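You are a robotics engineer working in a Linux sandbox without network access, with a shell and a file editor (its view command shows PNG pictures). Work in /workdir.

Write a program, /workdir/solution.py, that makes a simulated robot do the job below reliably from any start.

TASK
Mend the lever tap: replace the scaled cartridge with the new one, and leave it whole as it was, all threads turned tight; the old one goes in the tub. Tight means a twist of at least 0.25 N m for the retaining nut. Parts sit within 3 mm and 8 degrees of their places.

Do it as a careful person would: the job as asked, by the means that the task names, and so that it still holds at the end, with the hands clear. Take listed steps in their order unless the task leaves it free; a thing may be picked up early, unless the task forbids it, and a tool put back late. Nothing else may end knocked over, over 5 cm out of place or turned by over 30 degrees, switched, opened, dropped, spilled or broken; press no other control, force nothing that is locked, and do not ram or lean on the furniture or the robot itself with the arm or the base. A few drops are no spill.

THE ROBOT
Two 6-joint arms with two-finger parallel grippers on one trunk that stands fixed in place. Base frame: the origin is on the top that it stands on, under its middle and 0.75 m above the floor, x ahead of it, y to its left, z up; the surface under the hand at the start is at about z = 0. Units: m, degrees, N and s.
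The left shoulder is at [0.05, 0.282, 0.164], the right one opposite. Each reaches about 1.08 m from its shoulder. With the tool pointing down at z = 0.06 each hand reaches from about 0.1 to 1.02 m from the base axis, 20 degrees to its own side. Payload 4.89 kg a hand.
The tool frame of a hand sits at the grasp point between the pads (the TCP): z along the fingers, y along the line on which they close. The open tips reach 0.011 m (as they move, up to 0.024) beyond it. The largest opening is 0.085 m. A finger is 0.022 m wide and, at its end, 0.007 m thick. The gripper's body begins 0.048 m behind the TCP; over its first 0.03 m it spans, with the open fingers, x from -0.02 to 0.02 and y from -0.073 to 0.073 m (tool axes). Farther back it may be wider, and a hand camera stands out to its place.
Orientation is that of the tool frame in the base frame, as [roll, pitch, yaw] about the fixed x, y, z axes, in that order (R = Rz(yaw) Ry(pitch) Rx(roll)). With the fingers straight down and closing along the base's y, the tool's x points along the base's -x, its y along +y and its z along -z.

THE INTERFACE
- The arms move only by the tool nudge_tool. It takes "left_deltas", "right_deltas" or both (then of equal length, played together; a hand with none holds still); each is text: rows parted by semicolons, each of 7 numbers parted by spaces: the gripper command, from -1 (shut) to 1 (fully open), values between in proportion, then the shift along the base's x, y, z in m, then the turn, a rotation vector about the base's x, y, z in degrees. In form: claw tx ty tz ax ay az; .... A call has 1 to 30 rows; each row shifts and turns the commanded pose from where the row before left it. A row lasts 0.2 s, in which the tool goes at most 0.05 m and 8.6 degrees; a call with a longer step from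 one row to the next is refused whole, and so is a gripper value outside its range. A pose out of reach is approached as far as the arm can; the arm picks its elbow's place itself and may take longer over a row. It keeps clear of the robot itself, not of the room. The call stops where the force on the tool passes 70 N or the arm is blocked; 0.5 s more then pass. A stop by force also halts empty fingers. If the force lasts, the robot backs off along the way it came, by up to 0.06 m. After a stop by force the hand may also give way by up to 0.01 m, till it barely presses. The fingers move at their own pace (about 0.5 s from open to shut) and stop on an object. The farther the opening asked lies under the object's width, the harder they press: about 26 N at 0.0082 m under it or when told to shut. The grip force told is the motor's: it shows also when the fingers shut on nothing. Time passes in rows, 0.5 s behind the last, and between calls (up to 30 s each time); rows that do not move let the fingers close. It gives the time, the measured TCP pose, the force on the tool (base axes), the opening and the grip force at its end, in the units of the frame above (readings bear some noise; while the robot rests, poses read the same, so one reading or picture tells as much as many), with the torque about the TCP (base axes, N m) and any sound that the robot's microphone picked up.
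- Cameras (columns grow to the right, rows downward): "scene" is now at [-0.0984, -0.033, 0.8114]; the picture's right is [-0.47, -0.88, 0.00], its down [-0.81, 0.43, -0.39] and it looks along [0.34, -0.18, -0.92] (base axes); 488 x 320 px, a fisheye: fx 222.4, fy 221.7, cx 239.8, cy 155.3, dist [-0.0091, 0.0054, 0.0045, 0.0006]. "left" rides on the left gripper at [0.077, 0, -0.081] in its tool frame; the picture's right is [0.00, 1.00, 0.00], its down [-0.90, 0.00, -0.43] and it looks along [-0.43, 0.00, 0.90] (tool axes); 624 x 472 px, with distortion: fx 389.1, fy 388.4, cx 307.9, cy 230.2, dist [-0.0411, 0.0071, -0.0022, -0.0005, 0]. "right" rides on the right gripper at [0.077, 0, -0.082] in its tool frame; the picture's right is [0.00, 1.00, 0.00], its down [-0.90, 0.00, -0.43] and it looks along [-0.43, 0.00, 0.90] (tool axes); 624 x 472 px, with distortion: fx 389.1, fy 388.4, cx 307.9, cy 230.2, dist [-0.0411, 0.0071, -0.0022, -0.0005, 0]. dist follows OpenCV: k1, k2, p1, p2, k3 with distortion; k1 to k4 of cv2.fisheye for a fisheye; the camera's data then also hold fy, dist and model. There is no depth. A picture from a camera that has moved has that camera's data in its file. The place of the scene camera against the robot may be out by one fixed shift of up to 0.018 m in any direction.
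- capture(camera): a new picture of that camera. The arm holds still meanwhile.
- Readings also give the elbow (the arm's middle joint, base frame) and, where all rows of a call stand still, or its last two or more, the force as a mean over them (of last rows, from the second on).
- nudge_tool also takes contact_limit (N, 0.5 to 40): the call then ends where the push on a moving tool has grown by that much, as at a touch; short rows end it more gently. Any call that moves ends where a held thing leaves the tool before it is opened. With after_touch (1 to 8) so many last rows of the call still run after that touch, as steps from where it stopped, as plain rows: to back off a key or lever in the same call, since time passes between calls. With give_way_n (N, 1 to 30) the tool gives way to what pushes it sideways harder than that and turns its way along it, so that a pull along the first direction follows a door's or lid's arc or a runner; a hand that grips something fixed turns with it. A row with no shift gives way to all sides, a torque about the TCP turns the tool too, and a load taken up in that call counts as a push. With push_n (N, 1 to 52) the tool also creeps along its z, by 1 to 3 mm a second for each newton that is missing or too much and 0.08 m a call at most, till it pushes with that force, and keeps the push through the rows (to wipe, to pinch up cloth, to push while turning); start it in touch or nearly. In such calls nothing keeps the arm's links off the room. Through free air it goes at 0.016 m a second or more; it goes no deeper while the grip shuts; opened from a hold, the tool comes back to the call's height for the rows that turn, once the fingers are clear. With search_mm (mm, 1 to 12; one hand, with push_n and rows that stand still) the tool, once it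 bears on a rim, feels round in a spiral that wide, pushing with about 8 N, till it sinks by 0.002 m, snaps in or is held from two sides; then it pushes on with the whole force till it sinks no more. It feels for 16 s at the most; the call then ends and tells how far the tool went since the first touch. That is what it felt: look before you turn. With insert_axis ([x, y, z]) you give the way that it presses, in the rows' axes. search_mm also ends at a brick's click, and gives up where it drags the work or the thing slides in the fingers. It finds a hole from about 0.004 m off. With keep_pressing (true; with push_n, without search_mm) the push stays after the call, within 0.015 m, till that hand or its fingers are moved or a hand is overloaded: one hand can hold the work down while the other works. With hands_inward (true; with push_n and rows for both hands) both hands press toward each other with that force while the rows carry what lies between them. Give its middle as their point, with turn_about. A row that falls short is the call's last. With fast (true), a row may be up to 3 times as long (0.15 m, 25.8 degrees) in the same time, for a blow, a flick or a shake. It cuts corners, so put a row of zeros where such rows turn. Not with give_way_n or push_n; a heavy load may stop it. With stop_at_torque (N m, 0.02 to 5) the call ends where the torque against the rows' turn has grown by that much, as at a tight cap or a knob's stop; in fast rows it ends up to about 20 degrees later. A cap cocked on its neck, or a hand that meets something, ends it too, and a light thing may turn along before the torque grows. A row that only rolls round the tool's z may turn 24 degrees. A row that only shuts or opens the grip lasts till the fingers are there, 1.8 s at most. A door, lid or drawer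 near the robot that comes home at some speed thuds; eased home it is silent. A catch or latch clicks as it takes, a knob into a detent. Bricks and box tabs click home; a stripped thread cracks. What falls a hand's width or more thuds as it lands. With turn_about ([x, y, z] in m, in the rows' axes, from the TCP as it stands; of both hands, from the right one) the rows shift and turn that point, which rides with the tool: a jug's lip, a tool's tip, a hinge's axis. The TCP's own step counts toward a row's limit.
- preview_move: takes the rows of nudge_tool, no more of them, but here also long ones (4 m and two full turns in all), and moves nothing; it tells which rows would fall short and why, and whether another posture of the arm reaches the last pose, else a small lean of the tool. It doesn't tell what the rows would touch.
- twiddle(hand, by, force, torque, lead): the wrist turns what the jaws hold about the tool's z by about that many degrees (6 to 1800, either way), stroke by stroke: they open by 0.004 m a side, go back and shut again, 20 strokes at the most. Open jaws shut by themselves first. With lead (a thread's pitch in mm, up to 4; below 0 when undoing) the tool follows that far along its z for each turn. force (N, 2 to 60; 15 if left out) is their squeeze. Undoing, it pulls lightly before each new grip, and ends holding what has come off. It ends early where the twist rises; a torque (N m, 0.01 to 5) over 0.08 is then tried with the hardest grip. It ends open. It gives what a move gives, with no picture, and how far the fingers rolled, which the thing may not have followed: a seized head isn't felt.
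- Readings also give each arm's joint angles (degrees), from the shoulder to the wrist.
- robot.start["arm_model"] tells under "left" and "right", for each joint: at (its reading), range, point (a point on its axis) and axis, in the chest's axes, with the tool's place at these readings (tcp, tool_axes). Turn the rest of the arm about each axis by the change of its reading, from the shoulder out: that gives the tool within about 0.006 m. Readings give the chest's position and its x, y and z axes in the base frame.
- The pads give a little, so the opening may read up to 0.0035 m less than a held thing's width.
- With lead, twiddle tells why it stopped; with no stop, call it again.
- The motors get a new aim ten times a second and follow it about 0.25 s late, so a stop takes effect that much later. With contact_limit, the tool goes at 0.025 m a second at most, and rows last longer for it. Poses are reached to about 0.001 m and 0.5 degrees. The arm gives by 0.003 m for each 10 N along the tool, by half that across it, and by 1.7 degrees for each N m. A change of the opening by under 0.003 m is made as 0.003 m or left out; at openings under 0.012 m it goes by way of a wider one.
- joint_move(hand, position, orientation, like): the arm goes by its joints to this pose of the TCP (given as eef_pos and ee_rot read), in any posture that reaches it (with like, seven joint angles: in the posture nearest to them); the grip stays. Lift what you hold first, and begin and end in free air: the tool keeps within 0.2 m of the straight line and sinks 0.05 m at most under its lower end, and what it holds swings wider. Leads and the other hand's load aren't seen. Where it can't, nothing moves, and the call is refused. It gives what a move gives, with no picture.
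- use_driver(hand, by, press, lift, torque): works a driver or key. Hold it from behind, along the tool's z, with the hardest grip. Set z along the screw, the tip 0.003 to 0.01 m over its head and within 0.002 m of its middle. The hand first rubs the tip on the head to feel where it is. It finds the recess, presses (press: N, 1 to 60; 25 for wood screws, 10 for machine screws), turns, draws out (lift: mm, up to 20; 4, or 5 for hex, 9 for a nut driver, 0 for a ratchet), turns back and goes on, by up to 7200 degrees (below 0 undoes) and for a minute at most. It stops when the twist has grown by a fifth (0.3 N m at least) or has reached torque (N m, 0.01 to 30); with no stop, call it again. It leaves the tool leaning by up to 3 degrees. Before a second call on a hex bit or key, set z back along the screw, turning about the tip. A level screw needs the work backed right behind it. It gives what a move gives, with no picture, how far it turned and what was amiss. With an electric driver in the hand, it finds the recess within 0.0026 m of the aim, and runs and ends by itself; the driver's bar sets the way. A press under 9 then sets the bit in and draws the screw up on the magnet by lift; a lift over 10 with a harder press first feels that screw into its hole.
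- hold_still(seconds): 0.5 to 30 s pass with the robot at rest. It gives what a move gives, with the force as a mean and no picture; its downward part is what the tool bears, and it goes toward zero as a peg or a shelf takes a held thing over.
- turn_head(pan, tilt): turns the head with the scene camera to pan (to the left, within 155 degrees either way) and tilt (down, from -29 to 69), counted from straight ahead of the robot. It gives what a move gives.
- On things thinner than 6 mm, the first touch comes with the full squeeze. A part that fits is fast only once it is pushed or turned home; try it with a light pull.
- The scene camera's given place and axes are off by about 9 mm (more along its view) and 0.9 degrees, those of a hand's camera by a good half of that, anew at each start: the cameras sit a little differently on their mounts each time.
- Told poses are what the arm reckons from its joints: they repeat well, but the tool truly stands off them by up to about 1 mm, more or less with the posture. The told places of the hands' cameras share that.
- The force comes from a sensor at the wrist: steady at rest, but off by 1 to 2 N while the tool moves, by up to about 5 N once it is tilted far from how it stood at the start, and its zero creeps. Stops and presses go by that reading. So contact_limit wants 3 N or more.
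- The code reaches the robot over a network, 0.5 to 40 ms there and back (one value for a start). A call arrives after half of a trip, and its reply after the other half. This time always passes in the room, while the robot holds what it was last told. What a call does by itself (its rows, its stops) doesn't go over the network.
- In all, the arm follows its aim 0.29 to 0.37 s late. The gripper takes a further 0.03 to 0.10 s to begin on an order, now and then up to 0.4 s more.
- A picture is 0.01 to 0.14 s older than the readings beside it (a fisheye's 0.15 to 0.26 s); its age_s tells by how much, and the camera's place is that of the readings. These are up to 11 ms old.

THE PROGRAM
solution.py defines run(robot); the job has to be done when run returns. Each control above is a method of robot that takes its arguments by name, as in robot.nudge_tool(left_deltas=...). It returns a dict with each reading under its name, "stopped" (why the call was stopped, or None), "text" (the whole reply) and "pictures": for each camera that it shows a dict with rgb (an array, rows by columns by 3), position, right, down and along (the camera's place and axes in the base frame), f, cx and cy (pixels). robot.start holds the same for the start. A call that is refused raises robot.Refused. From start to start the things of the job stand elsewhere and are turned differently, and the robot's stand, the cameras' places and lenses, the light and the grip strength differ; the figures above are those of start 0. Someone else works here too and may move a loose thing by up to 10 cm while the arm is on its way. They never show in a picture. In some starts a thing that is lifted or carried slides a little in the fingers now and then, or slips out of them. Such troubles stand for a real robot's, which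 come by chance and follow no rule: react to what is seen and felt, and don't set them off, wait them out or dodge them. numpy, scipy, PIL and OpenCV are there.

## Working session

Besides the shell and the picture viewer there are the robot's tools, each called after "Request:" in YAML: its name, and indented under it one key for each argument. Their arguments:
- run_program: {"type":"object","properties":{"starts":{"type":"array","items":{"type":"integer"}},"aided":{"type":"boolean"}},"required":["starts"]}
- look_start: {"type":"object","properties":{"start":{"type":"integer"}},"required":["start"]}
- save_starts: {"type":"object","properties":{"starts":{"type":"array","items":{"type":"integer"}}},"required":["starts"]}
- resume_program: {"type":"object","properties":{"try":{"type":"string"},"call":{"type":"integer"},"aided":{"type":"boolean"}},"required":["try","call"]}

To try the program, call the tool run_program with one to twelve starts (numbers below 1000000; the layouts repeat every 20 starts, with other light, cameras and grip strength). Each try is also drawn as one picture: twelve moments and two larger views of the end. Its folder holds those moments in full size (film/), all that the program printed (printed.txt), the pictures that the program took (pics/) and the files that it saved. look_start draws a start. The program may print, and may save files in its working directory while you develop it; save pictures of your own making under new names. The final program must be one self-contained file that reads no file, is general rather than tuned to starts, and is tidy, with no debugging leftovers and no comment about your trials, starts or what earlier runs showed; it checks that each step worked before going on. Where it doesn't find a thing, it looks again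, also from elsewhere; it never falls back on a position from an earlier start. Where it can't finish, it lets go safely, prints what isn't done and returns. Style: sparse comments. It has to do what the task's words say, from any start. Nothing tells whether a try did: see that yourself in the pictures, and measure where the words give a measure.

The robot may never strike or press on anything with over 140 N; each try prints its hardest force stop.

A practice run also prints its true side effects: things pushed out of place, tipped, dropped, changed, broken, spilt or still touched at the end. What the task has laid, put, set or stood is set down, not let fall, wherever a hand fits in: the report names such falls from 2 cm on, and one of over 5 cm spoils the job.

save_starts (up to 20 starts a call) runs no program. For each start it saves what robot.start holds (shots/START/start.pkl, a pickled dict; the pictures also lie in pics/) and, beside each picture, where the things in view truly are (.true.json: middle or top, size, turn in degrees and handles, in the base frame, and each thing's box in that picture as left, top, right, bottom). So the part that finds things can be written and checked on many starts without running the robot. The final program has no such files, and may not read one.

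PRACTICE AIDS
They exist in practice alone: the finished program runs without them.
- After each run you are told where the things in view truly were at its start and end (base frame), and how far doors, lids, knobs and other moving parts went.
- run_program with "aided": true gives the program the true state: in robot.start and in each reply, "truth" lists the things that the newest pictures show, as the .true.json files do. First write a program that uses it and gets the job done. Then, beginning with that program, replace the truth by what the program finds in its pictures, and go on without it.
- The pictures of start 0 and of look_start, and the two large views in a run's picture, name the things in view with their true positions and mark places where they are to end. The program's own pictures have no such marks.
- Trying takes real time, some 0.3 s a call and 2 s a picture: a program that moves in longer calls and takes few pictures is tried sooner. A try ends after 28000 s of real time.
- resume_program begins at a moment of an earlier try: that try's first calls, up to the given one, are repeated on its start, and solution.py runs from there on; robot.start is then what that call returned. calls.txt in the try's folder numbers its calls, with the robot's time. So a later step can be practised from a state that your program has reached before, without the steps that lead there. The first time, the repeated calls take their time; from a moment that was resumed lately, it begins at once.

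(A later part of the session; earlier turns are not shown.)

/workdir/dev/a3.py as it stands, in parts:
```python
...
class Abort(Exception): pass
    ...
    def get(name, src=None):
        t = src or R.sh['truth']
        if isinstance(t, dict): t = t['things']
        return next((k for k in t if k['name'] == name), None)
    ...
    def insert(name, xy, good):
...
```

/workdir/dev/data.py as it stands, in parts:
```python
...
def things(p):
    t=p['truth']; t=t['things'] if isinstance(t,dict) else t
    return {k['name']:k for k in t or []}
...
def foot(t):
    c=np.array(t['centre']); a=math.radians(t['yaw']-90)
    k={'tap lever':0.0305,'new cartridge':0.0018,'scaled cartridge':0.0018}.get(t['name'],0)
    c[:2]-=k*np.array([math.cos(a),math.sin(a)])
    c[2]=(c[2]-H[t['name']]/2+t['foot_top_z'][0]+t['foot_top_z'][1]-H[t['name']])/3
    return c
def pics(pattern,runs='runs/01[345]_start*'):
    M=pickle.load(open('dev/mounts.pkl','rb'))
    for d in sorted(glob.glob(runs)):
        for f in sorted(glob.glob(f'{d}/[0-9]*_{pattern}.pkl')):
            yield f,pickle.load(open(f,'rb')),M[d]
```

```bash
cd /workdir && cat dev/a3.py && cat dev/v0.py && cat dev/data.py && cat dev/t0.py && cat dev/mont.py
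```

```text
MAT = 0.005
PARTS = {  # seat z, tcp over foot, width, park offset
    'tap lever': (0.109, 0.0255, 0.046, (0.115, -0.245)),
    'shroud': (0.079, 0.0230, 0.057, (0.118, -0.14)),
    'retaining nut': (0.082, 0.0235, 0.050, (0.10, 0.115)),
    'thrust ring': (0.097, 0.0236, 0.039, (0.05, -0.125)),
    'scaled cartridge': (0.053, 0.0775, 0.010, None),
    'new cartridge': (0.053, 0.0775, 0.010, None),
}
class Abort(Exception): pass
def run(robot):
    try: go(robot)
    except Abort as e: print('ABORT', e)
def go(robot):
    L, R = arms(robot)
    n = [0]
    def note(s):
        open('log.txt', 'a').write(s + '\n')
    def snap(tag, name=None):
        n[0] += 1
        R.snap(f"{n[0]:03d}_{tag}".replace(' ', ''))
        if name:
            t = get(name)
            if t:
                note(f"   # {tag}: rel={np.round((np.array(t['centre']) - R.pos) * 1000, 1)} {t['centre']} yaw={t['yaw']} tilt={t['tilt']}")
            return t
    def get(name, src=None):
        t = src or R.sh['truth']
        if isinstance(t, dict): t = t['things']
        return next((k for k in t if k['name'] == name), None)
    def axis(t):
        c = np.array(t['centre'][:2]); a = math.radians(t['yaw'] - 90)
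        k = {'tap lever': 0.0305, 'new cartridge': 0.0018, 'scaled cartridge': 0.0018}.get(t['name'], 0)
        return c - k * np.array([math.cos(a), math.sin(a)])
    def P(xy, z): return np.array([xy[0], xy[1], z])
    def uyaw(): j = R.r['right_joint angles']; return j[0] - j[6]
    def roll_to(y):
        if abs(y - uyaw()) > 3: R.shift(turn=[0, 0, y - uyaw()], astep=23)
    st = robot.start['truth']
    tap = axis(get('shroud', st)); tub = np.array(get('scrap tray', st)['top'][:2]); car = get('new cartridge', st)
    rng = np.random.default_rng(int(abs(car['yaw'])) + int(1000 * R.pos[0]))
    base = np.array([0.06, 0.42, 0])
    L.shift([0, 0, 0.47 - L.pos[2]])
    a = -L.r['left_joint angles'][0]
    L.goto(base + rz(a) @ [0.38, -0.134, 0.62], tool(a))
    k = math.ceil((130 - a) / 6.5)
    pts = [base + rz(a + (130 - a) * i / k) @ [0.38, -0.134, 0.62] for i in range(k + 1)]
    L.rows([[1, *(pts[i + 1] - pts[i]), 0, 0, (130 - a) / k] for i in range(k)], 'swing')
    R.shift([0, 0, max(0, 0.36 - R.pos[2])])
    R.goto(P(tap + [0.02, 0], 0.33), tool(0, -15)); snap('over')
    note(str(robot.preview_move(right_deltas="1 -0.2 0 -0.2 0 0 0; 1 0 0 0 0 0 250")))
    for yaw, z, dx, dy in [(0, .26, 0, 0), (-110, .26, 0, 0), (-110, .175, 0, 0), (0, .175, 0, 0), (90, .175, 0, 0), (180, .175, 0, 0), (180, .26, 0, 0), (90, .26, 0, 0), (0, .21, 0.04, 0.06)]:
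        if abs(yaw - uyaw()) > 30: roll_to(yaw)
        R.goto(P(tap + [dx, dy], z), tool(yaw)); snap('cal')
    def grab(name, xy, foot, yaw, deeper=0):
        _, h, w, _ = PARTS[name]
        R.goto(P(xy, max(R.pos[2], foot + h + 0.045)), tool(uyaw()))
        R.grip(max(w + 0.018, 0.04))
        R.goto(P(xy, foot + h + 0.045), tool(uyaw()))
        t = snap('hover ' + name, name)
        if t:
            if t['tilt'] > 8: raise Abort('tipped ' + name)
            if np.linalg.norm(axis(t) - xy) > 0.005: note('MOVED')
            if foot < 0.02: xy = axis(t)
            if foot < 0.02 and name in ('tap lever', 'new cartridge'): yaw = (t['yaw'] + 90 + 115) % 360 - 115
        roll_to(yaw)
        R.goto(P(xy, foot + h + 0.025), tool(yaw))
        if name == 'new cartridge': snap('hover2 ' + name)
        R.goto(P(xy, foot + h - deeper), tool(yaw))
        R.grip(w + 0.005)
        R.grip(max(0, w - 0.009))
        snap('grip ' + name, name)
    def held(name, tag):
        _, h, w, _ = PARTS[name]
        t = snap(tag + ' ' + name, name)
        if t is None: raise Abort('lost ' + name)
        drop = R.pos[2] - h - t['foot_top_z'][0]
        if R.gap < w - 0.004 or abs(drop) > 0.004 or t['tilt'] > 3:
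            note(f'SLIP {name} {tag} drop={drop:.4f} tilt={t["tilt"]} gap={R.gap}')
        return t, R.gap > w - 0.004
    def pick(name, xy, foot, top, deeper=0):
        _, h, w, _ = PARTS[name]
        for k in range(3):
            grab(name, xy, foot, 0, deeper)
            if foot > 0.02 and name in ('tap lever', 'shroud'): R.shift([0, 0, 0.006], step=0.0007, tag='pull')
            R.shift([0, 0, top + h - R.pos[2]], step=0.012, tag='lift')
            t, ok = held(name, 'lifted')
            if name == 'tap lever' and foot > 0.02 and get('shroud')['centre'][2] > 0.097: raise Abort('shroud came')
            if ok: return
            if t['tilt'] > 8: raise Abort('tipped ' + name)
            xy = axis(t); foot = t['foot_top_z'][0]
        raise Abort('no hold ' + name)
    def down(name, xy, foot=MAT):
        _, h, w, _ = PARTS[name]
        if name == 'scaled cartridge': R.goto(P(tap + [0, -0.07], R.pos[2])); R.goto(P(xy, 0.125))
        else: R.goto(P(xy, R.pos[2])); R.goto(P(xy, foot + h + 0.025))
        t, ok = held(name, 'carried')
        if not ok: raise Abort('dropped ' + name)
        R.shift([0, 0, foot + h - R.pos[2] - 0.006], contact_limit=4, step=0.002, tag='set')
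        R.grip(max(w + 0.018, 0.04))
        R.shift([0, 0, 0.04])
        snap('set ' + name, name)
        if name == 'scaled cartridge': R.goto(P(tap + [0, -0.08], 0.17))
        else: R.goto(P(xy, 0.17))
    for name in ['tap lever', 'shroud']:
        pick(name, tap, PARTS[name][0], 0.135); down(name, tap + PARTS[name][3])
    name = 'retaining nut'
    R.goto(P(tap, 0.15), tool(0)); snap('hover ' + name, name)
    z = 0.1055
    def roll(a, dz=0, **kw):
        return R.shift([0, 0, dz], turn=[0, 0, a], astep=23, tag='roll', still=2, **kw)
    roll_to(-120)
    for k in range(6):
        R.goto(P(tap, z), tool(-120))
        if k == 0: R.grip(0.055)
        R.grip(0.041)
        if k == 0:
            for i in range(5): R.shift(turn=[0, 0, 3], still=4, tag='undo')
            roll(285, 0.001 + 0.0015 * 300 / 360, stop_at_torque=0.6)
        else:
            roll(300, 0.001 + 0.0015 * 300 / 360, stop_at_torque=0.6)
        z += 0.0015 * 300 / 360
        z1 = R.pos[2]
        if k >= 4:
            R.shift([0, 0, 0.003], still=2, tag='pull')
            if R.pos[2] - z1 > 0.002: break
            R.shift([0, 0, -0.003])
        R.grip(0.062)
        R.shift(turn=[0, 0, -300], astep=23)
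    snap('free', name)
    R.shift([0, 0, 0.135 + PARTS[name][1] - R.pos[2]], step=0.012, tag='lift')
    if not held(name, 'lifted')[1]: raise Abort('nut lost')
    roll_to(0)
    down(name, tap + PARTS[name][3])
    name = 'thrust ring'
    pick(name, tap, PARTS[name][0], 0.135, 0.003); down(name, tap + PARTS[name][3])
    name = 'scaled cartridge'
    pick(name, tap, PARTS[name][0], 0.104)
    down(name, tub + [0.008, 0.025], 0.009)
    R.goto(P(tap, 0.17), tool(0)); snap('empty')
    R.goto(P(tap + [0.04, 0], 0.17), tool(0)); snap('empty')
    def insert(name, xy, good):
        seat, h, w, _ = PARTS[name]
        top = 0.101 if 'cart' in name else 0.135
        pick(name, xy, MAT, top)
        t = get(name)
        a = uyaw() - (t['yaw'] + 90) if name in ('new cartridge', 'tap lever') else 0
        a = (a + 180) % 360 - 180
        roll_to(a)
        R.goto(P(tap, top + h), tool(a))
        t, ok = held(name, 'above')
        if not ok: raise Abort('dropped ' + name)
        h = R.pos[2] - t['foot_top_z'][0]
        m = rng.choice([0.001, 0.0015, 0.002, 0.003]); d = rng.uniform(0, 6.28); dy = rng.choice([0, 2, -3, 4, -6]) if 'cart' in name else 0
        note(f'TEST {name} off={m} dir={math.degrees(d):.0f} dyaw={dy}')
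        R.goto(P(tap + R.pos[:2] - axis(t) + m * np.array([math.cos(d), math.sin(d)]), top + h - 0.002), tool(a + dy))
        for k in range(3):
            R.shift([0, 0, seat + h - R.pos[2] - 0.003], contact_limit=4, step=0.002, tag='insert')
            t = snap('inserted ' + name, name)
            if t['foot_top_z'][0] <= good: return
            if 'cart' in name and t['foot_top_z'][0] < 0.07:
                R.rows([[R.claw, 0, 0, 0, 0, 0, -0.7 * np.sign(dy or 1)]] * (abs(dy) + 6), 'yawsweep', push_n=4)
            else:
                R.rows([[R.claw, 0, 0, 0, 0, 0, 0]] * 2, 'search', push_n=6, search_mm=4)
            t = snap('searched ' + name, name)
            if t['foot_top_z'][0] <= good: return
        raise Abort('stuck ' + name)
    def leave(name):
        R.grip(max(PARTS[name][2] + 0.018, 0.04)); R.shift([0, 0, 0.045]); snap('left ' + name, name)
        R.goto(P(tap, 0.175))
    def home(name):
        for f in (5, 12, 20, 32):
            R.rows([[R.claw, 0, 0, 0, 0, 0, 0]] * 4, f'press{f}', push_n=f)
            R.shift([0, 0, -(R.force[2] + 4) * 0.0003 * -1], still=3, tag='tug')
            R.shift([0, 0, 0.0005], still=3, tag='tug')
            if R.force[2] < -4: break
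        R.shift([0, 0, -0.0015], still=3, tag='ease')
        snap('pushed', name)
    name = 'new cartridge'
    insert(name, axis(car), 0.055); home(name); leave(name)
    name = 'thrust ring'
    insert(name, tap + PARTS[name][3], 0.0985); leave(name)
    name = 'retaining nut'
    insert(name, tap + PARTS[name][3], 0.091)
    roll(180)
    for k in range(7):
        r = R.shift([0, 0, -0.0015 * 300 / 360 - 0.001], turn=[0, 0, -300], astep=23 if k < 3 else 15, tag='roll', still=4, stop_at_torque=0.12)
        snap('screwed', name)
        if r['stopped']: break
        R.grip(0.062)
        R.shift(turn=[0, 0, 300], astep=23)
        R.goto(P(tap, R.pos[2]), tool(180))
        R.grip(0.041)
    for k in range(12):
        R.shift(turn=[0, 0, -3], still=5, tag='tighten')
        t0 = R.torque[2]
        R.call('hold_still', seconds=0.5)
        snap('tighten', name)
        if min(t0, R.torque[2]) > 0.5: break
    leave(name)
    roll_to(0)
    for name, good in [('shroud', 0.082), ('tap lever', 0.112)]:
        insert(name, tap + PARTS[name][3], good); home(name); leave(name)
    R.shift([0, 0, 0.1]); snap('end')
import math, cv2, numpy as np
from scipy.optimize import least_squares
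from scipy.spatial.transform import Rotation as Rot

class View:
    def __init__(self, pic, mount=np.zeros(6)):
        self.pic = pic
        self.rgb = np.asarray(pic["rgb"], np.float32)
        self.focal = np.array([pic["f"], pic.get("fy", pic["f"])])
        self.centre = np.array([pic["cx"], pic["cy"]])
        self.dist = np.asarray(pic.get("dist", np.zeros(5)), float)
        self.fisheye = pic.get("model") == "fisheye"
        self.place(mount)
    def place(self, mount):
        pic = self.pic
        axes = np.column_stack([pic["right"], pic["down"], pic["along"]])
        self.origin = pic["tcp"] + pic["rot"] @ (np.array([0.077, 0, -0.082]) + mount[:3])
        self.axes = axes @ Rot.from_rotvec(mount[3:]).as_matrix()
        return self
    def project(self, points):
        c = (points - self.origin) @ self.axes
        xy = c[..., :2] / np.maximum(c[..., 2:], 0.02)
        return self.centre + self.focal * self.bend(xy)
    def bend(self, xy):
        k = self.dist
        r2 = (xy ** 2).sum(-1, keepdims=True)
        if self.fisheye:
            r = np.sqrt(r2) + 1e-9
            t = np.arctan(r)
            return xy * t * (1 + k[0] * t ** 2 + k[1] * t ** 4 + k[2] * t ** 6 + k[3] * t ** 8) / r
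        x, y = xy[..., :1], xy[..., 1:]
        skew = np.concatenate([2 * k[2] * x * y + k[3] * (r2 + 2 * x * x), k[2] * (r2 + 2 * y * y) + 2 * k[3] * x * y], -1)
        return xy * (1 + k[0] * r2 + k[1] * r2 ** 2) + skew
    def sample(self, image, points):
        uv = self.project(points).astype(np.float32)
        out = cv2.remap(image, uv.reshape(-1, uv.shape[-2], 2), None, cv2.INTER_LINEAR)
        return out.reshape(uv.shape[:-1] + image.shape[2:])
    def on_plane(self, uv, z):
        seen = (np.asarray(uv, float) - self.centre) / self.focal
        xy = seen.copy()
        for _ in range(12):
            xy += seen - self.bend(xy)
        ray = np.concatenate([xy, np.ones_like(xy[..., :1])], -1) @ self.axes.T
        return self.origin + ray * (z - self.origin[2]) / ray[..., 2:]


DOT_Z, DOT_R = 0.132, 0.007
def tints(rgb):
    r, g, b = np.moveaxis(rgb, -1, 0)
    top = rgb.max(-1) + 12
    return (r - np.maximum(g, b)) / top, (b - np.maximum(r, g)) / top

def grid(reach, step):
    s = np.arange(-round(reach / step), round(reach / step) + 1) * step
    return np.stack([*np.meshgrid(s, s, indexing="ij"), np.zeros((len(s), len(s)))], -1)

def fit_dot(view, middle, heading):
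    cells = grid(0.0105, 0.00035)
    rgb = view.sample(view.rgb, middle + cells).reshape(-1, 3)
    tint = rgb[:, 0] - rgb[:, 2]
    cells = cells.reshape(-1, 3)[:, :2]
    soft = 0.7 * np.linalg.norm(middle - view.origin) / view.focal[0]
    def fit(x):
        d = cells - x[:2]
        inside = 0.5 + 0.5 * np.tanh((DOT_R - np.hypot(*d.T)) / soft)
        left = 0.5 + 0.5 * np.tanh(d @ [-math.sin(x[2]), math.cos(x[2])] / soft)
        basis = np.column_stack([inside * left, inside * (1 - left), 1 - inside])
        levels = np.linalg.lstsq(basis, tint, rcond=None)[0]
        return basis @ levels - tint, levels
    x = least_squares(lambda x: fit(x)[0], [0, 0, math.radians(heading)], x_scale=[0.001, 0.001, 0.1], diff_step=None, max_nfev=25).x
    miss, (red, blue, _) = fit(x)
    return middle + [x[0], x[1], 0], math.degrees(x[2]), (1 - miss.var() / tint.var()) * (red > 15 and blue < -15)

def find_dot(view, z=DOT_Z):
    red, blue = tints(cv2.GaussianBlur(view.rgb, (0, 0), 0.6))
    _, _, stats, spots = cv2.connectedComponentsWithStats((red > 0.25).astype(np.uint8))
    best = (None, 0, 0)
    cells = grid(0.011, 0.0005)
    for area, spot in zip(stats[1:, 4], spots[1:]):
        p = view.on_plane(spot, z)
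        size = area * (np.linalg.norm(p - view.origin) / view.focal[0]) ** 2
        other = cells[view.sample(blue, p + cells) > 0.25]
        if not 25e-6 < size < 250e-6 or len(other) < 80:
            continue
        across = -np.median(other, axis=0)
        found = fit_dot(view, p - across / 2, math.degrees(math.atan2(-across[0], across[1])))
        best = max(best, found, key=lambda f: f[2])
    return best

def calibrate(views, pixels, guess, zprior=0.0007):
    def err(x):
        e = [v.place(x[:6]).project(x[6:]) - uv for v, uv in zip(views, pixels)]
        return np.concatenate([np.ravel(e) / 0.4, x[:3] / 0.004, x[3:6] / 0.008, [(x[8] - DOT_Z) / zprior]])
    s = least_squares(err, np.r_[np.zeros(6), guess], x_scale=0.001)
    return s.x[:6], s.x[6:], np.sqrt((err(s.x)[:2 * len(views)] ** 2).mean()) * 0.4
import pickle,glob,math,numpy as np
def things(p):
    t=p['truth']; t=t['things'] if isinstance(t,dict) else t
    return {k['name']:k for k in t or []}
H={'tap lever':0.030,'shroud':0.030,'retaining nut':0.023,'thrust ring':0.005,'new cartridge':0.072,'scaled cartridge':0.072}
def foot(t):
    c=np.array(t['centre']); a=math.radians(t['yaw']-90)
    k={'tap lever':0.0305,'new cartridge':0.0018,'scaled cartridge':0.0018}.get(t['name'],0)
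    c[:2]-=k*np.array([math.cos(a),math.sin(a)])
    c[2]=(c[2]-H[t['name']]/2+t['foot_top_z'][0]+t['foot_top_z'][1]-H[t['name']])/3
    return c
def pics(pattern,runs='runs/01[345]_start*'):
    M=pickle.load(open('dev/mounts.pkl','rb'))
    for d in sorted(glob.glob(runs)):
        for f in sorted(glob.glob(f'{d}/[0-9]*_{pattern}.pkl')):
            yield f,pickle.load(open(f,'rb')),M[d]
import sys; sys.path.insert(0,'dev')
from v0 import *
import pickle,glob,time
np.set_printoptions(precision=1,suppress=True,linewidth=200)
M={}
for d in sorted(glob.glob('runs/01[345]_start*')):
    fs=sorted(glob.glob(d+'/0*.pkl'))[:12]
    P=[pickle.load(open(f,'rb')) for f in fs]
    t=P[0]['truth']; t=t['things'] if isinstance(t,dict) else t
    tap=np.array([k for k in t if k['name']=='shroud'][0]['centre'][:2])
    V=[View(p) for p in P]; t0=time.time(); D=[find_dot(v) for v in V]; t0=time.time()-t0
    px=[v.project(x[0]) for v,x in zip(V,D)]
    m,c,rms=calibrate(V[:11],px[:11],D[1][0],1)
    z=c[2]
    m,c,rms=calibrate(V[:11],px[:11],D[1][0])
    V=[View(p,m) for p in P]; D=[find_dot(v,c[2]) for v in V]
    M[d]=m
    print(d[5:],'m',m[:3]*1000,np.degrees(m[3:]),'c',(c-np.r_[tap,0])*1000,'%.1f rms %.2f'%(z*1000,rms),'q %.2f'%min(x[2] for x in D),'hd',np.array([x[1] for x in D])[[0,1,3,4,5,6,10,11]],'%.2f'%t0)
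pickle.dump(M,open('dev/mounts.pkl','wb'))
import sys,pickle,cv2,numpy as np
def load(f):
    if f.endswith('.pkl'): return pickle.load(open(f,'rb'))['rgb'][:,:,::-1]
    return cv2.imread(f)
import argparse
a=argparse.ArgumentParser(); a.add_argument('files',nargs='+'); a.add_argument('-c',type=int,default=3); a.add_argument('-s',type=float,default=1); a.add_argument('-o',default='/workdir/v/a.png'); a.add_argument('--crop',type=int,nargs=4); a.add_argument('--noflip',action='store_true'); a.add_argument('-g',type=float,default=1.0)
a=a.parse_args()
ims=[]
for f in a.files:
    i=load(f)
    if a.crop: i=i[a.crop[1]:a.crop[3],a.crop[0]:a.crop[2]]
    if not a.noflip: i=i[::-1,::-1]
    i=np.ascontiguousarray(i)
    if a.g!=1: i=(255*(i/255.)**a.g).astype(np.uint8)
    i=cv2.resize(i,None,fx=a.s,fy=a.s,interpolation=cv2.INTER_CUBIC if a.s>1 else cv2.INTER_AREA)
    cv2.putText(i,'/'.join(f.split('/')[-2:])[-34:],(2,12),0,0.42,(0,255,255),1)
    ims.append(i)
h=max(i.shape[0] for i in ims); w=max(i.shape[1] for i in ims)
ims=[cv2.copyMakeBorder(i,0,h-i.shape[0],0,w-i.shape[1],0) for i in ims]
while len(ims)%a.c: ims.append(ims[0]*0)
cv2.imwrite(a.o,np.vstack([np.hstack(ims[k:k+a.c]) for k in range(0,len(ims),a.c)]))
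```

```bash
cd /workdir && ls runs/015_start4 runs/014_start5 && python dev/mont.py runs/015_start4/001_over.pkl runs/015_start4/0*hover*.pkl -c 4 -s 0.7 && nproc && free -g
```

```text
runs/014_start5:
001_over.pkl
002_cal.pkl
003_cal.pkl
004_cal.pkl
005_cal.pkl
006_cal.pkl
007_cal.pkl
008_cal.pkl
009_cal.pkl
010_cal.pkl
011_hovertaplever.pkl
012_griptaplever.pkl
013_liftedtaplever.pkl
014_carriedtaplever.pkl
015_settaplever.pkl
016_hovershroud.pkl
017_gripshroud.pkl
018_liftedshroud.pkl
019_carriedshroud.pkl
020_setshroud.pkl
021_hoverretainingnut.pkl
022_free.pkl
023_liftedretainingnut.pkl
024_carriedretainingnut.pkl
025_setretainingnut.pkl
026_hoverthrustring.pkl
027_gripthrustring.pkl
028_liftedthrustring.pkl
029_carriedthrustring.pkl
030_setthrustring.pkl
031_hoverscaledcartridge.pkl
032_gripscaledcartridge.pkl
033_liftedscaledcartridge.pkl
034_carriedscaledcartridge.pkl
035_setscaledcartridge.pkl
036_empty.pkl
037_empty.pkl
038_hovernewcartridge.pkl
039_hover2newcartridge.pkl
040_gripnewcartridge.pkl
041_liftednewcartridge.pkl
042_abovenewcartridge.pkl
043_insertednewcartridge.pkl
calls.txt
film
film.png
log.txt
pics
printed.txt
room1.pkl
room2.pkl
room3.pkl
solution.py

runs/015_start4:
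001_over.pkl
002_cal.pkl
003_cal.pkl
004_cal.pkl
005_cal.pkl
006_cal.pkl
007_cal.pkl
008_cal.pkl
009_cal.pkl
010_cal.pkl
011_hovertaplever.pkl
012_griptaplever.pkl
013_liftedtaplever.pkl
014_carriedtaplever.pkl
015_settaplever.pkl
016_hovershroud.pkl
017_gripshroud.pkl
018_liftedshroud.pkl
019_carriedshroud.pkl
020_setshroud.pkl
021_hoverretainingnut.pkl
022_free.pkl
023_liftedretainingnut.pkl
024_carriedretainingnut.pkl
025_setretainingnut.pkl
026_hoverthrustring.pkl
027_gripthrustring.pkl
028_liftedthrustring.pkl
029_carriedthrustring.pkl
030_setthrustring.pkl
031_hoverscaledcartridge.pkl
032_gripscaledcartridge.pkl
033_liftedscaledcartridge.pkl
034_carriedscaledcartridge.pkl
035_setscaledcartridge.pkl
036_empty.pkl
037_empty.pkl
038_hovernewcartridge.pkl
039_hover2newcartridge.pkl
040_gripnewcartridge.pkl
041_liftednewcartridge.pkl
042_abovenewcartridge.pkl
043_insertednewcartridge.pkl
044_pushed.pkl
045_leftnewcartridge.pkl
046_hoverthrustring.pkl
047_gripthrustring.pkl
048_liftedthrustring.pkl
049_abovethrustring.pkl
050_insertedthrustring.pkl
051_searchedthrustring.pkl
052_leftthrustring.pkl
053_hoverretainingnut.pkl
054_gripretainingnut.pkl
055_liftedretainingnut.pkl
056_aboveretainingnut.pkl
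057_insertedretainingnut.pkl
058_screwed.pkl
059_screwed.pkl
060_screwed.pkl
061_screwed.pkl
062_screwed.pkl
063_screwed.pkl
064_tighten.pkl
065_tighten.pkl
066_tighten.pkl
067_tighten.pkl
068_tighten.pkl
069_leftretainingnut.pkl
070_hovershroud.pkl
071_gripshroud.pkl
072_liftedshroud.pkl
073_aboveshroud.pkl
074_insertedshroud.pkl
075_searchedshroud.pkl
076_pushed.pkl
077_leftshroud.pkl
078_hovertaplever.pkl
079_griptaplever.pkl
080_liftedtaplever.pkl
081_abovetaplever.pkl
082_insertedtaplever.pkl
083_searchedtaplever.pkl
084_pushed.pkl
085_lefttaplever.pkl
086_end.pkl
calls.txt
film
film.png
log.txt
pics
printed.txt
solution.py
2
               total        used        free      shared  buff/cache   available
Mem:               3           0           3           0           0           3
Swap:              0           0           0
```

View /workdir/v/a.png

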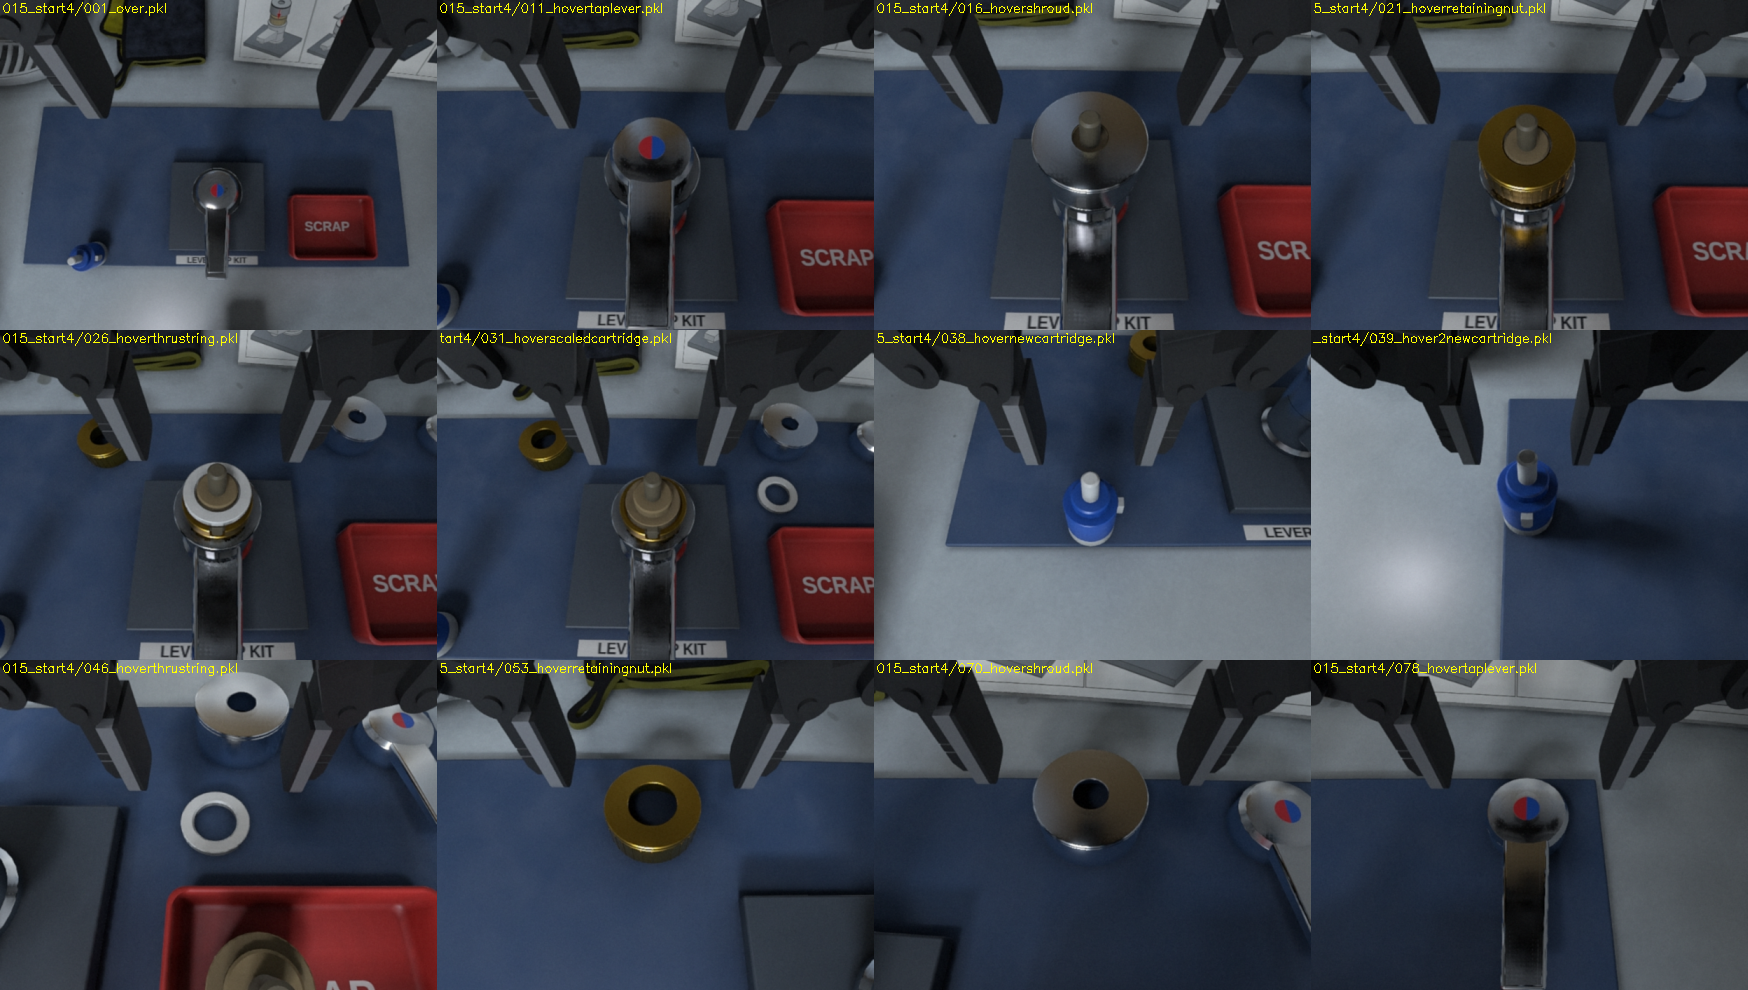

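```bash
cd /workdir && python dev/mont.py runs/015_start4/0*lifted*.pkl runs/015_start4/0*above*.pkl runs/015_start4/0*left*.pkl -c 5 -s 0.8 --crop 90 110 530 472 && cat dev/t2b.py
```

```text
import sys; sys.path.insert(0,'dev')
from v0 import *
from data import *
def hough(name,pats,zr,rr,back):
    zs=np.arange(*zr,0.00025); rs=np.arange(*rr,0.00025); acc=np.zeros((len(zs),len(rs))); n=0
    for pat in pats:
      for f,p,m in pics(pat):
        t=things(p).get(name or 'lever tap')
        if not t or t['tilt']>1: continue
        if name: c=foot(t)
        else: c=np.r_[np.array(things(pickle.load(open(f.rsplit('/',1)[0]+'/001_over.pkl','rb')))['shroud']['centre'][:2]),0]
        v=View(p,m); im=cv2.GaussianBlur(v.rgb,(0,0),0.7)
        g=np.concatenate([cv2.Sobel(im,5,1,0),cv2.Sobel(im,5,0,1)],-1)/8
        a0=math.atan2(*(v.origin-c)[1::-1]); a=a0+np.radians(np.linspace(*back,36))
        Z,R,A=np.meshgrid(zs,rs,a,indexing='ij')
        P=c+np.stack([R*np.cos(A),R*np.sin(A),Z],-1); T=np.stack([-np.sin(A),np.cos(A),0*A],-1)
        P=P.reshape(-1,len(a),3); T=T.reshape(P.shape)
        tt=v.project(P+T*1e-4)-v.project(P); tt/=np.linalg.norm(tt,axis=-1,keepdims=True)
        gx=v.sample(g[...,:3].copy(),P); gy=v.sample(g[...,3:].copy(),P)
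        nrm=np.linalg.norm(-gx*tt[...,1:]+gy*tt[...,:1],axis=-1); tan=np.linalg.norm(gx*tt[...,:1]+gy*tt[...,1:],axis=-1)
        e=np.maximum(nrm-1.5*tan,0); acc+=(e/(e+6)).mean(-1).reshape(acc.shape); n+=1
    acc/=n
    from scipy.ndimage import maximum_filter
    pk=np.argwhere((acc==maximum_filter(acc,7)))
    pk=sorted(pk,key=lambda k:-acc[tuple(k)])[:5]
    print(name,pats[0][:5],back,n,[(round(rs[j]*1000,2),round(zs[i]*1000,2),round(acc[i,j],2)) for i,j in pk])

for pats in (['set%s','hover%s'],['lifted%s','carried%s']):
  for arc in ((-180,170),(80,280),(-80,80)):
    hough('shroud',[p%'shroud' for p in pats],(-.003,.034),(.025,.032),arc)
  for arc in ((-180,170),(80,280),(-80,80)):
    hough('retaining nut',[p%'retainingnut' for p in pats],(-.003,.027),(.022,.029),arc)
hough('new cartridge',['liftednewcartridge','abovenewcartridge'],(-.003,.076),(.003,.021),(-80,80))
hough('new cartridge',['hovernewcartridge'],(-.003,.076),(.003,.021),(80,280))
hough('scaled cartridge',['liftedscaledcartridge','carriedscaledcartridge'],(-.003,.076),(.003,.021),(-80,80))
```

View /workdir/v/a.png

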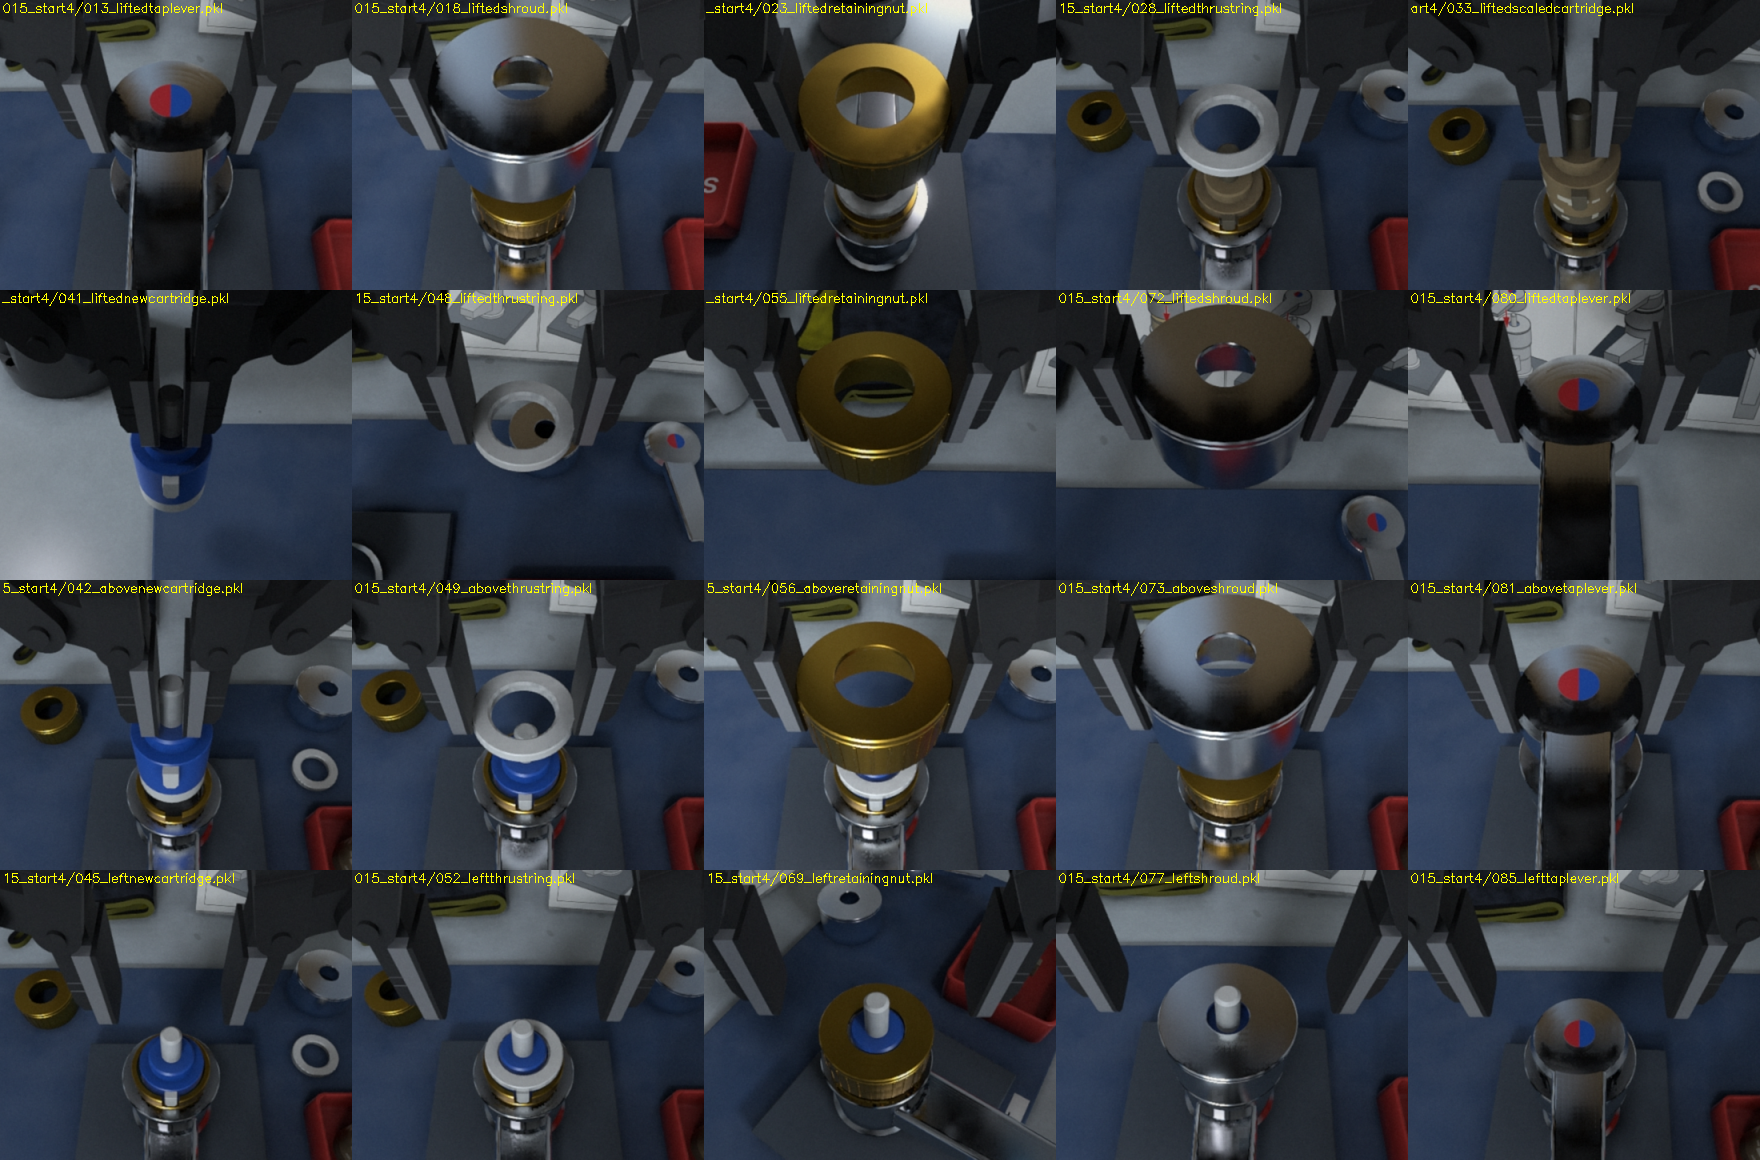

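```bash
cd /workdir && cat > dev/v1.py <<'EOF'
import math
from dataclasses import dataclass
from functools import cached_property

import cv2
import numpy as np
from scipy.optimize import least_squares
from scipy.spatial.transform import Rotation

MAT = 0.005
DOT_HEIGHT, DOT_RADIUS = 0.023, 0.007
CAMERA_IN_TOOL = np.array([0.077, 0.0, -0.082])

@dataclass(frozen=True)
class Part:
    name: str
    seat: float
    hold: float
    width: float
    radius: float
    height: float
    rims: tuple
    skin: tuple = None

CARTRIDGE_RIMS = ((5, 71.2, 180), (5, 52.3, 70), (12, 51.3, 130), (17.4, 44.5, 130), (17, 11, 70), (17.75, 2.5, 70))
LEVER = Part("lever", 0.109, 0.0255, 0.046, 0.024, 0.030, ((7, 23, 180), (23, 18, 180)))
SHROUD = Part("shroud", 0.079, 0.023, 0.057, 0.029, 0.031, ((9, 30.3, 180), (28.6, 30.8, 180)))
NUT = Part("nut", 0.082, 0.0235, 0.050, 0.026, 0.024, ((12.8, 23.3, 180), (25.3, 23.4, 180), (25.7, 1, 70)))
RING = Part("ring", 0.097, 0.0236, 0.039, 0.020, 0.005, ((12.7, 4.5, 180), (20.2, 5, 180)))
OLD = Part("old cartridge", 0.053, 0.0775, 0.010, 0.022, 0.072, CARTRIDGE_RIMS[:4] + CARTRIDGE_RIMS[5:])
NEW = Part("new cartridge", 0.053, 0.0775, 0.010, 0.022, 0.072, CARTRIDGE_RIMS)


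def level(angle):
    return np.stack([np.cos(angle), np.sin(angle), np.zeros_like(angle)], -1)


def lattice(reach, step):
    reach, step = np.broadcast_to(reach, 3), np.broadcast_to(step, 3)
    ticks = [np.arange(-round(r / s), round(r / s) + 1) * s for r, s in zip(reach, step)]
    return np.stack(np.meshgrid(*ticks, indexing="ij"), -1).reshape(-1, 3)


class View:
    def __init__(self, picture, tcp=None, rot=None, mount=np.zeros(6)):
        self.rgb = np.asarray(picture["rgb"], np.float32)
        self.focal = np.array([picture["f"], picture.get("fy", picture["f"])])
        self.centre = np.array([picture["cx"], picture["cy"]])
        self.dist = np.asarray(picture.get("dist", np.zeros(5)), float)
        self.fisheye = picture.get("model") == "fisheye"
        self.told = np.column_stack([picture["right"], picture["down"], picture["along"]])
        self.origin, self.axes = np.array(picture["position"]), self.told
        self.tcp, self.rot = tcp, rot
        if tcp is not None:
            self.mounted(mount)

    def mounted(self, mount):
        self.origin = self.tcp + self.rot @ (CAMERA_IN_TOOL + mount[:3])
        self.axes = self.told @ Rotation.from_rotvec(mount[3:]).as_matrix()
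        return self

    def bend(self, xy):
        k = self.dist
        x, y = xy[..., :1], xy[..., 1:]
        r2 = np.minimum(x * x + y * y, 1e3 if self.fisheye else 2.0)
        if self.fisheye:
            r = np.sqrt(r2) + 1e-9
            t = np.arctan(r)
            return xy * t * np.polyval([*k[3::-1], 1], t * t) / r
        skew = [2 * k[2] * x * y + k[3] * (r2 + 2 * x * x), k[2] * (r2 + 2 * y * y) + 2 * k[3] * x * y]
        return xy * (1 + k[0] * r2 + k[1] * r2 * r2) + np.concatenate(skew, -1)

    def project(self, points):
        seen = (points - self.origin) @ self.axes
        return self.centre + self.focal * self.bend(seen[..., :2] / np.maximum(seen[..., 2:], 0.02))

    def on_plane(self, pixels, z):
        seen = (np.asarray(pixels, float) - self.centre) / self.focal
        xy = seen.copy()
        for _ in range(15):
            xy += seen - self.bend(xy)
        ray = np.concatenate([xy, np.ones_like(xy[..., :1])], -1) @ self.axes.T
        return self.origin + ray * (z - self.origin[2]) / np.minimum(ray[..., 2:], -0.05)

    def pick(self, image, pixels):
        rows = pixels.astype(np.float32).reshape(-1, pixels.shape[-2], 2)
        return cv2.remap(image, rows, None, cv2.INTER_LINEAR).reshape(pixels.shape[:-1] + image.shape[2:])

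    def sample(self, image, points):
        return self.pick(image, self.project(points))

    @cached_property
    def tensor(self):
        soft = cv2.GaussianBlur(self.rgb, (0, 0), 0.8)
        gx, gy = cv2.Sobel(soft, cv2.CV_32F, 1, 0) / 8, cv2.Sobel(soft, cv2.CV_32F, 0, 1) / 8
        return np.stack([(gx * gx).sum(-1), (gx * gy).sum(-1), (gy * gy).sum(-1)], -1)

    def edges(self, points, tangents):
        """How clearly the picture has an edge along each of these short lines, from 0 to 1."""
        pixels = self.project(points)
        u, v = np.moveaxis(self.project(points + 1e-4 * tangents) - pixels, -1, 0)
        xx, xy, yy = np.moveaxis(self.pick(self.tensor, pixels), -1, 0)
        along = np.maximum(xx * u * u + 2 * xy * u * v + yy * v * v, 0) / (u * u + v * v + 1e-12)
        edge = np.maximum(np.sqrt(np.maximum(xx + yy - along, 0)) - 1.5 * np.sqrt(along) - 0.5, 0)
        return edge / (edge + K)

K = 3
def rim_scores(view, part, feet, count=24):
    towards = view.origin - feet
    bearing = np.arctan2(towards[:, 1], towards[:, 0])[:, None]
    scores = []
    for r, z, arc in part.rims:
        n = max(6, round(count * arc / 180))
        angle = bearing + np.radians(arc) * (np.arange(n) * 2 + 1 - n) / n
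        points = feet[:, None] + (level(angle) * r + [0, 0, z]) / 1000
        scores.append(view.edges(points, level(angle + np.pi / 2)))
    return np.concatenate(scores, 1).mean(1)


def match(view, part, guess, reach):
    """The foot of an upright part within reach (x, y, z) of the guess, and how well its rims fit there."""
    reach = np.array(reach)
    step = 2.5 * np.linalg.norm(guess - view.origin) / view.focal[0]
    feet = guess + lattice(reach, step)
    scores = np.concatenate([rim_scores(view, part, chunk, 16) for chunk in np.array_split(feet, len(feet) // 4000 + 1)])
    feet = (feet[np.argsort(scores)[-5:], None] + lattice(np.minimum(reach, step), step / 3)).reshape(-1, 3)
    scores = rim_scores(view, part, feet, 36)
    weights = np.exp(60 * (scores - scores.max()))
    return weights @ feet / weights.sum(), scores.max()
EOF
cat > dev/t3.py <<'EOF'
import sys,time; sys.path.insert(0,'dev')
import v1
from v1 import *
from data import *
np.set_printoptions(precision=2,suppress=True,linewidth=200)
if len(sys.argv)>1: v1.K=float(sys.argv[1])
N={'tap lever':LEVER,'shroud':SHROUD,'retaining nut':NUT,'thrust ring':RING,'new cartridge':NEW,'scaled cartridge':OLD}
rng=np.random.default_rng(0)
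for name,part in N.items():
    s=name.replace(' ','')
    R={'mat':[], 'tap':[], 'held':[]}; T=0;n=0
    for pat in ('hover','hover2','set','left','lifted','carried','above'):
        for f,p,m in pics(pat+s):
            t=things(p).get(name)
            if not t or t['tilt']>3: continue
            c=foot(t); v=View(p,p['tcp'],p['rot'],m)
            t0=time.time()
            if pat in('lifted','carried','above'):
                k='held'; g=p['tcp']-[0,0,part.hold+0.008]; e,q=match(v,part,g,(0.0005,0.0005,0.013))
            elif c[2]<0.02:
                k='mat'; g=c+np.r_[rng.uniform(-.006,.006,2),0]; g[2]=MAT if c[2]<0.007 else 0.009; e,q=match(v,part,g,(0.012,0.012,0))
            else:
                k='tap'; g=np.r_[c[:2]+rng.normal(0,.0004,2),part.seat+0.008]; e,q=match(v,part,g,(0.0005,0.0005,0.012))
            T+=time.time()-t0;n+=1
            R[k].append([*((e-c)*1000),q])
            if np.linalg.norm(e-c)>0.002: print('   bad',f[5:],(e-c)*1000,round(q,2))
    for k,r in R.items():
        if r:
            r=np.array(r); print(f'{name:17s}{k:5s}',len(r),'mean',np.median(r[:,:3],0),'sd',r[:,:3].std(0),'q',np.percentile(r[:,3],[0,10,50,100]),'t %.2f'%(T/n))
EOF
python dev/t3.py
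```

```text
   bad 014_start5/011_hovertaplever.pkl [ 0.46  0.15 -2.38] 0.66
   bad 014_start9/011_hovertaplever.pkl [-0.72  0.21  2.4 ] 0.7
   bad 015_start17/014_carriedtaplever.pkl [-1.26  0.3   1.86] 0.69
tap lever        mat   23 mean [ 0.15  0.01 -0.  ] sd [0.59 0.36 0.  ] q [0.68 0.69 0.71 0.75] t 0.02
tap lever        tap   22 mean [-0.11  0.12  0.58] sd [0.4  0.31 0.94] q [0.63 0.65 0.67 0.72] t 0.02
tap lever        held  44 mean [-0.27 -0.04  0.12] sd [0.42 0.38 0.68] q [0.58 0.62 0.66 0.77] t 0.02
   bad 015_start13/016_hovershroud.pkl [-0.81 -0.09  1.86] 0.76
shroud           mat   23 mean [ 0.09  0.13 -0.  ] sd [0.38 0.44 0.  ] q [0.76 0.78 0.81 0.86] t 0.02
shroud           tap   22 mean [0.08 0.03 0.31] sd [0.38 0.26 0.69] q [0.64 0.71 0.77 0.83] t 0.02
shroud           held  44 mean [ 0.2   0.05 -0.1 ] sd [0.54 0.42 0.59] q [0.63 0.65 0.7  0.79] t 0.02
   bad 015_start17/021_hoverretainingnut.pkl [ 0.87  0.11 -2.26] 0.65
   bad 015_start17/023_liftedretainingnut.pkl [0.79 0.37 2.09] 0.75
   bad 015_start17/057_aboveretainingnut.pkl [-0.86  0.88  1.58] 0.76
retaining nut    mat   23 mean [ 0.13  0.23 -0.17] sd [0.43 0.42 0.  ] q [0.72 0.77 0.81 0.86] t 0.02
retaining nut    tap   22 mean [-0.01  0.11  0.11] sd [0.34 0.38 0.77] q [0.64 0.66 0.71 0.78] t 0.02
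retaining nut    held  44 mean [0.25 0.24 0.3 ] sd [0.54 0.41 0.65] q [0.66 0.69 0.75 0.82] t 0.02
   bad 015_start6/026_hoverthrustring.pkl [-0.86  0.18  3.05] 0.81
   bad 015_start8/026_hoverthrustring.pkl [-0.43 -0.08  2.08] 0.76
   bad 015_start6/053_leftthrustring.pkl [-0.65  0.77  2.03] 0.83
   bad 014_start17/028_liftedthrustring.pkl [-2.46  0.49  2.47] 0.61
   bad 015_start15/028_liftedthrustring.pkl [-0.06  0.84 -1.94] 0.6
   bad 014_start17/029_carriedthrustring.pkl [-2.2   0.31  2.87] 0.7
   bad 015_start17/050_abovethrustring.pkl [ 0.61  0.71 -2.58] 0.61
thrust ring      mat   22 mean [ 0.1   0.36 -0.17] sd [0.47 0.46 0.  ] q [0.92 0.92 0.94 0.95] t 0.02
thrust ring      tap   22 mean [-0.27  0.18  0.51] sd [0.41 0.34 1.09] q [0.76 0.76 0.79 0.83] t 0.02
thrust ring      held  41 mean [-0.01  0.45 -0.33] sd [0.74 0.34 1.02] q [0.5  0.56 0.67 0.85] t 0.02
   bad 013_start1/041_liftednewcartridge.pkl [-0.34 -0.43 76.86] 0.05
   bad 013_start3/041_liftednewcartridge.pkl [ 6.32 -9.47 88.23] 0.06
new cartridge    mat   24 mean [-0.03  0.29 -0.  ] sd [0.28 0.35 0.  ] q [0.51 0.64 0.72 0.79] t 0.02
new cartridge    tap   8 mean [-0.35  0.4   0.57] sd [0.16 0.4  0.82] q [0.43 0.55 0.7  0.76] t 0.02
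new cartridge    held  22 mean [-0.2  -0.13  0.43] sd [ 1.42  1.98 23.68] q [0.05 0.47 0.52 0.57] t 0.02
   bad 014_start5/031_hoverscaledcartridge.pkl [ 0.66 -0.29 -2.37] 0.59
   bad 014_start17/033_liftedscaledcartridge.pkl [ -2.73   0.29 -12.26] 0.31
   bad 015_start17/033_liftedscaledcartridge.pkl [-1.9  -0.03  2.07] 0.37
   bad 014_start17/034_carriedscaledcartridge.pkl [-2.1   0.63 -1.26] 0.27
   bad 015_start17/034_carriedscaledcartridge.pkl [-1.21  0.29  2.68] 0.32
scaled cartridge mat   12 mean [-0.15  0.03 -0.  ] sd [0.58 0.28 0.  ] q [0.57 0.58 0.61 0.71] t 0.02
scaled cartridge tap   13 mean [ 0.24  0.19 -0.71] sd [0.41 0.32 0.93] q [0.53 0.57 0.59 0.66] t 0.02
scaled cartridge held  25 mean [-0.19 -0.04  0.02] sd [0.94 0.38 2.59] q [0.27 0.32 0.39 0.57] t 0.02
```

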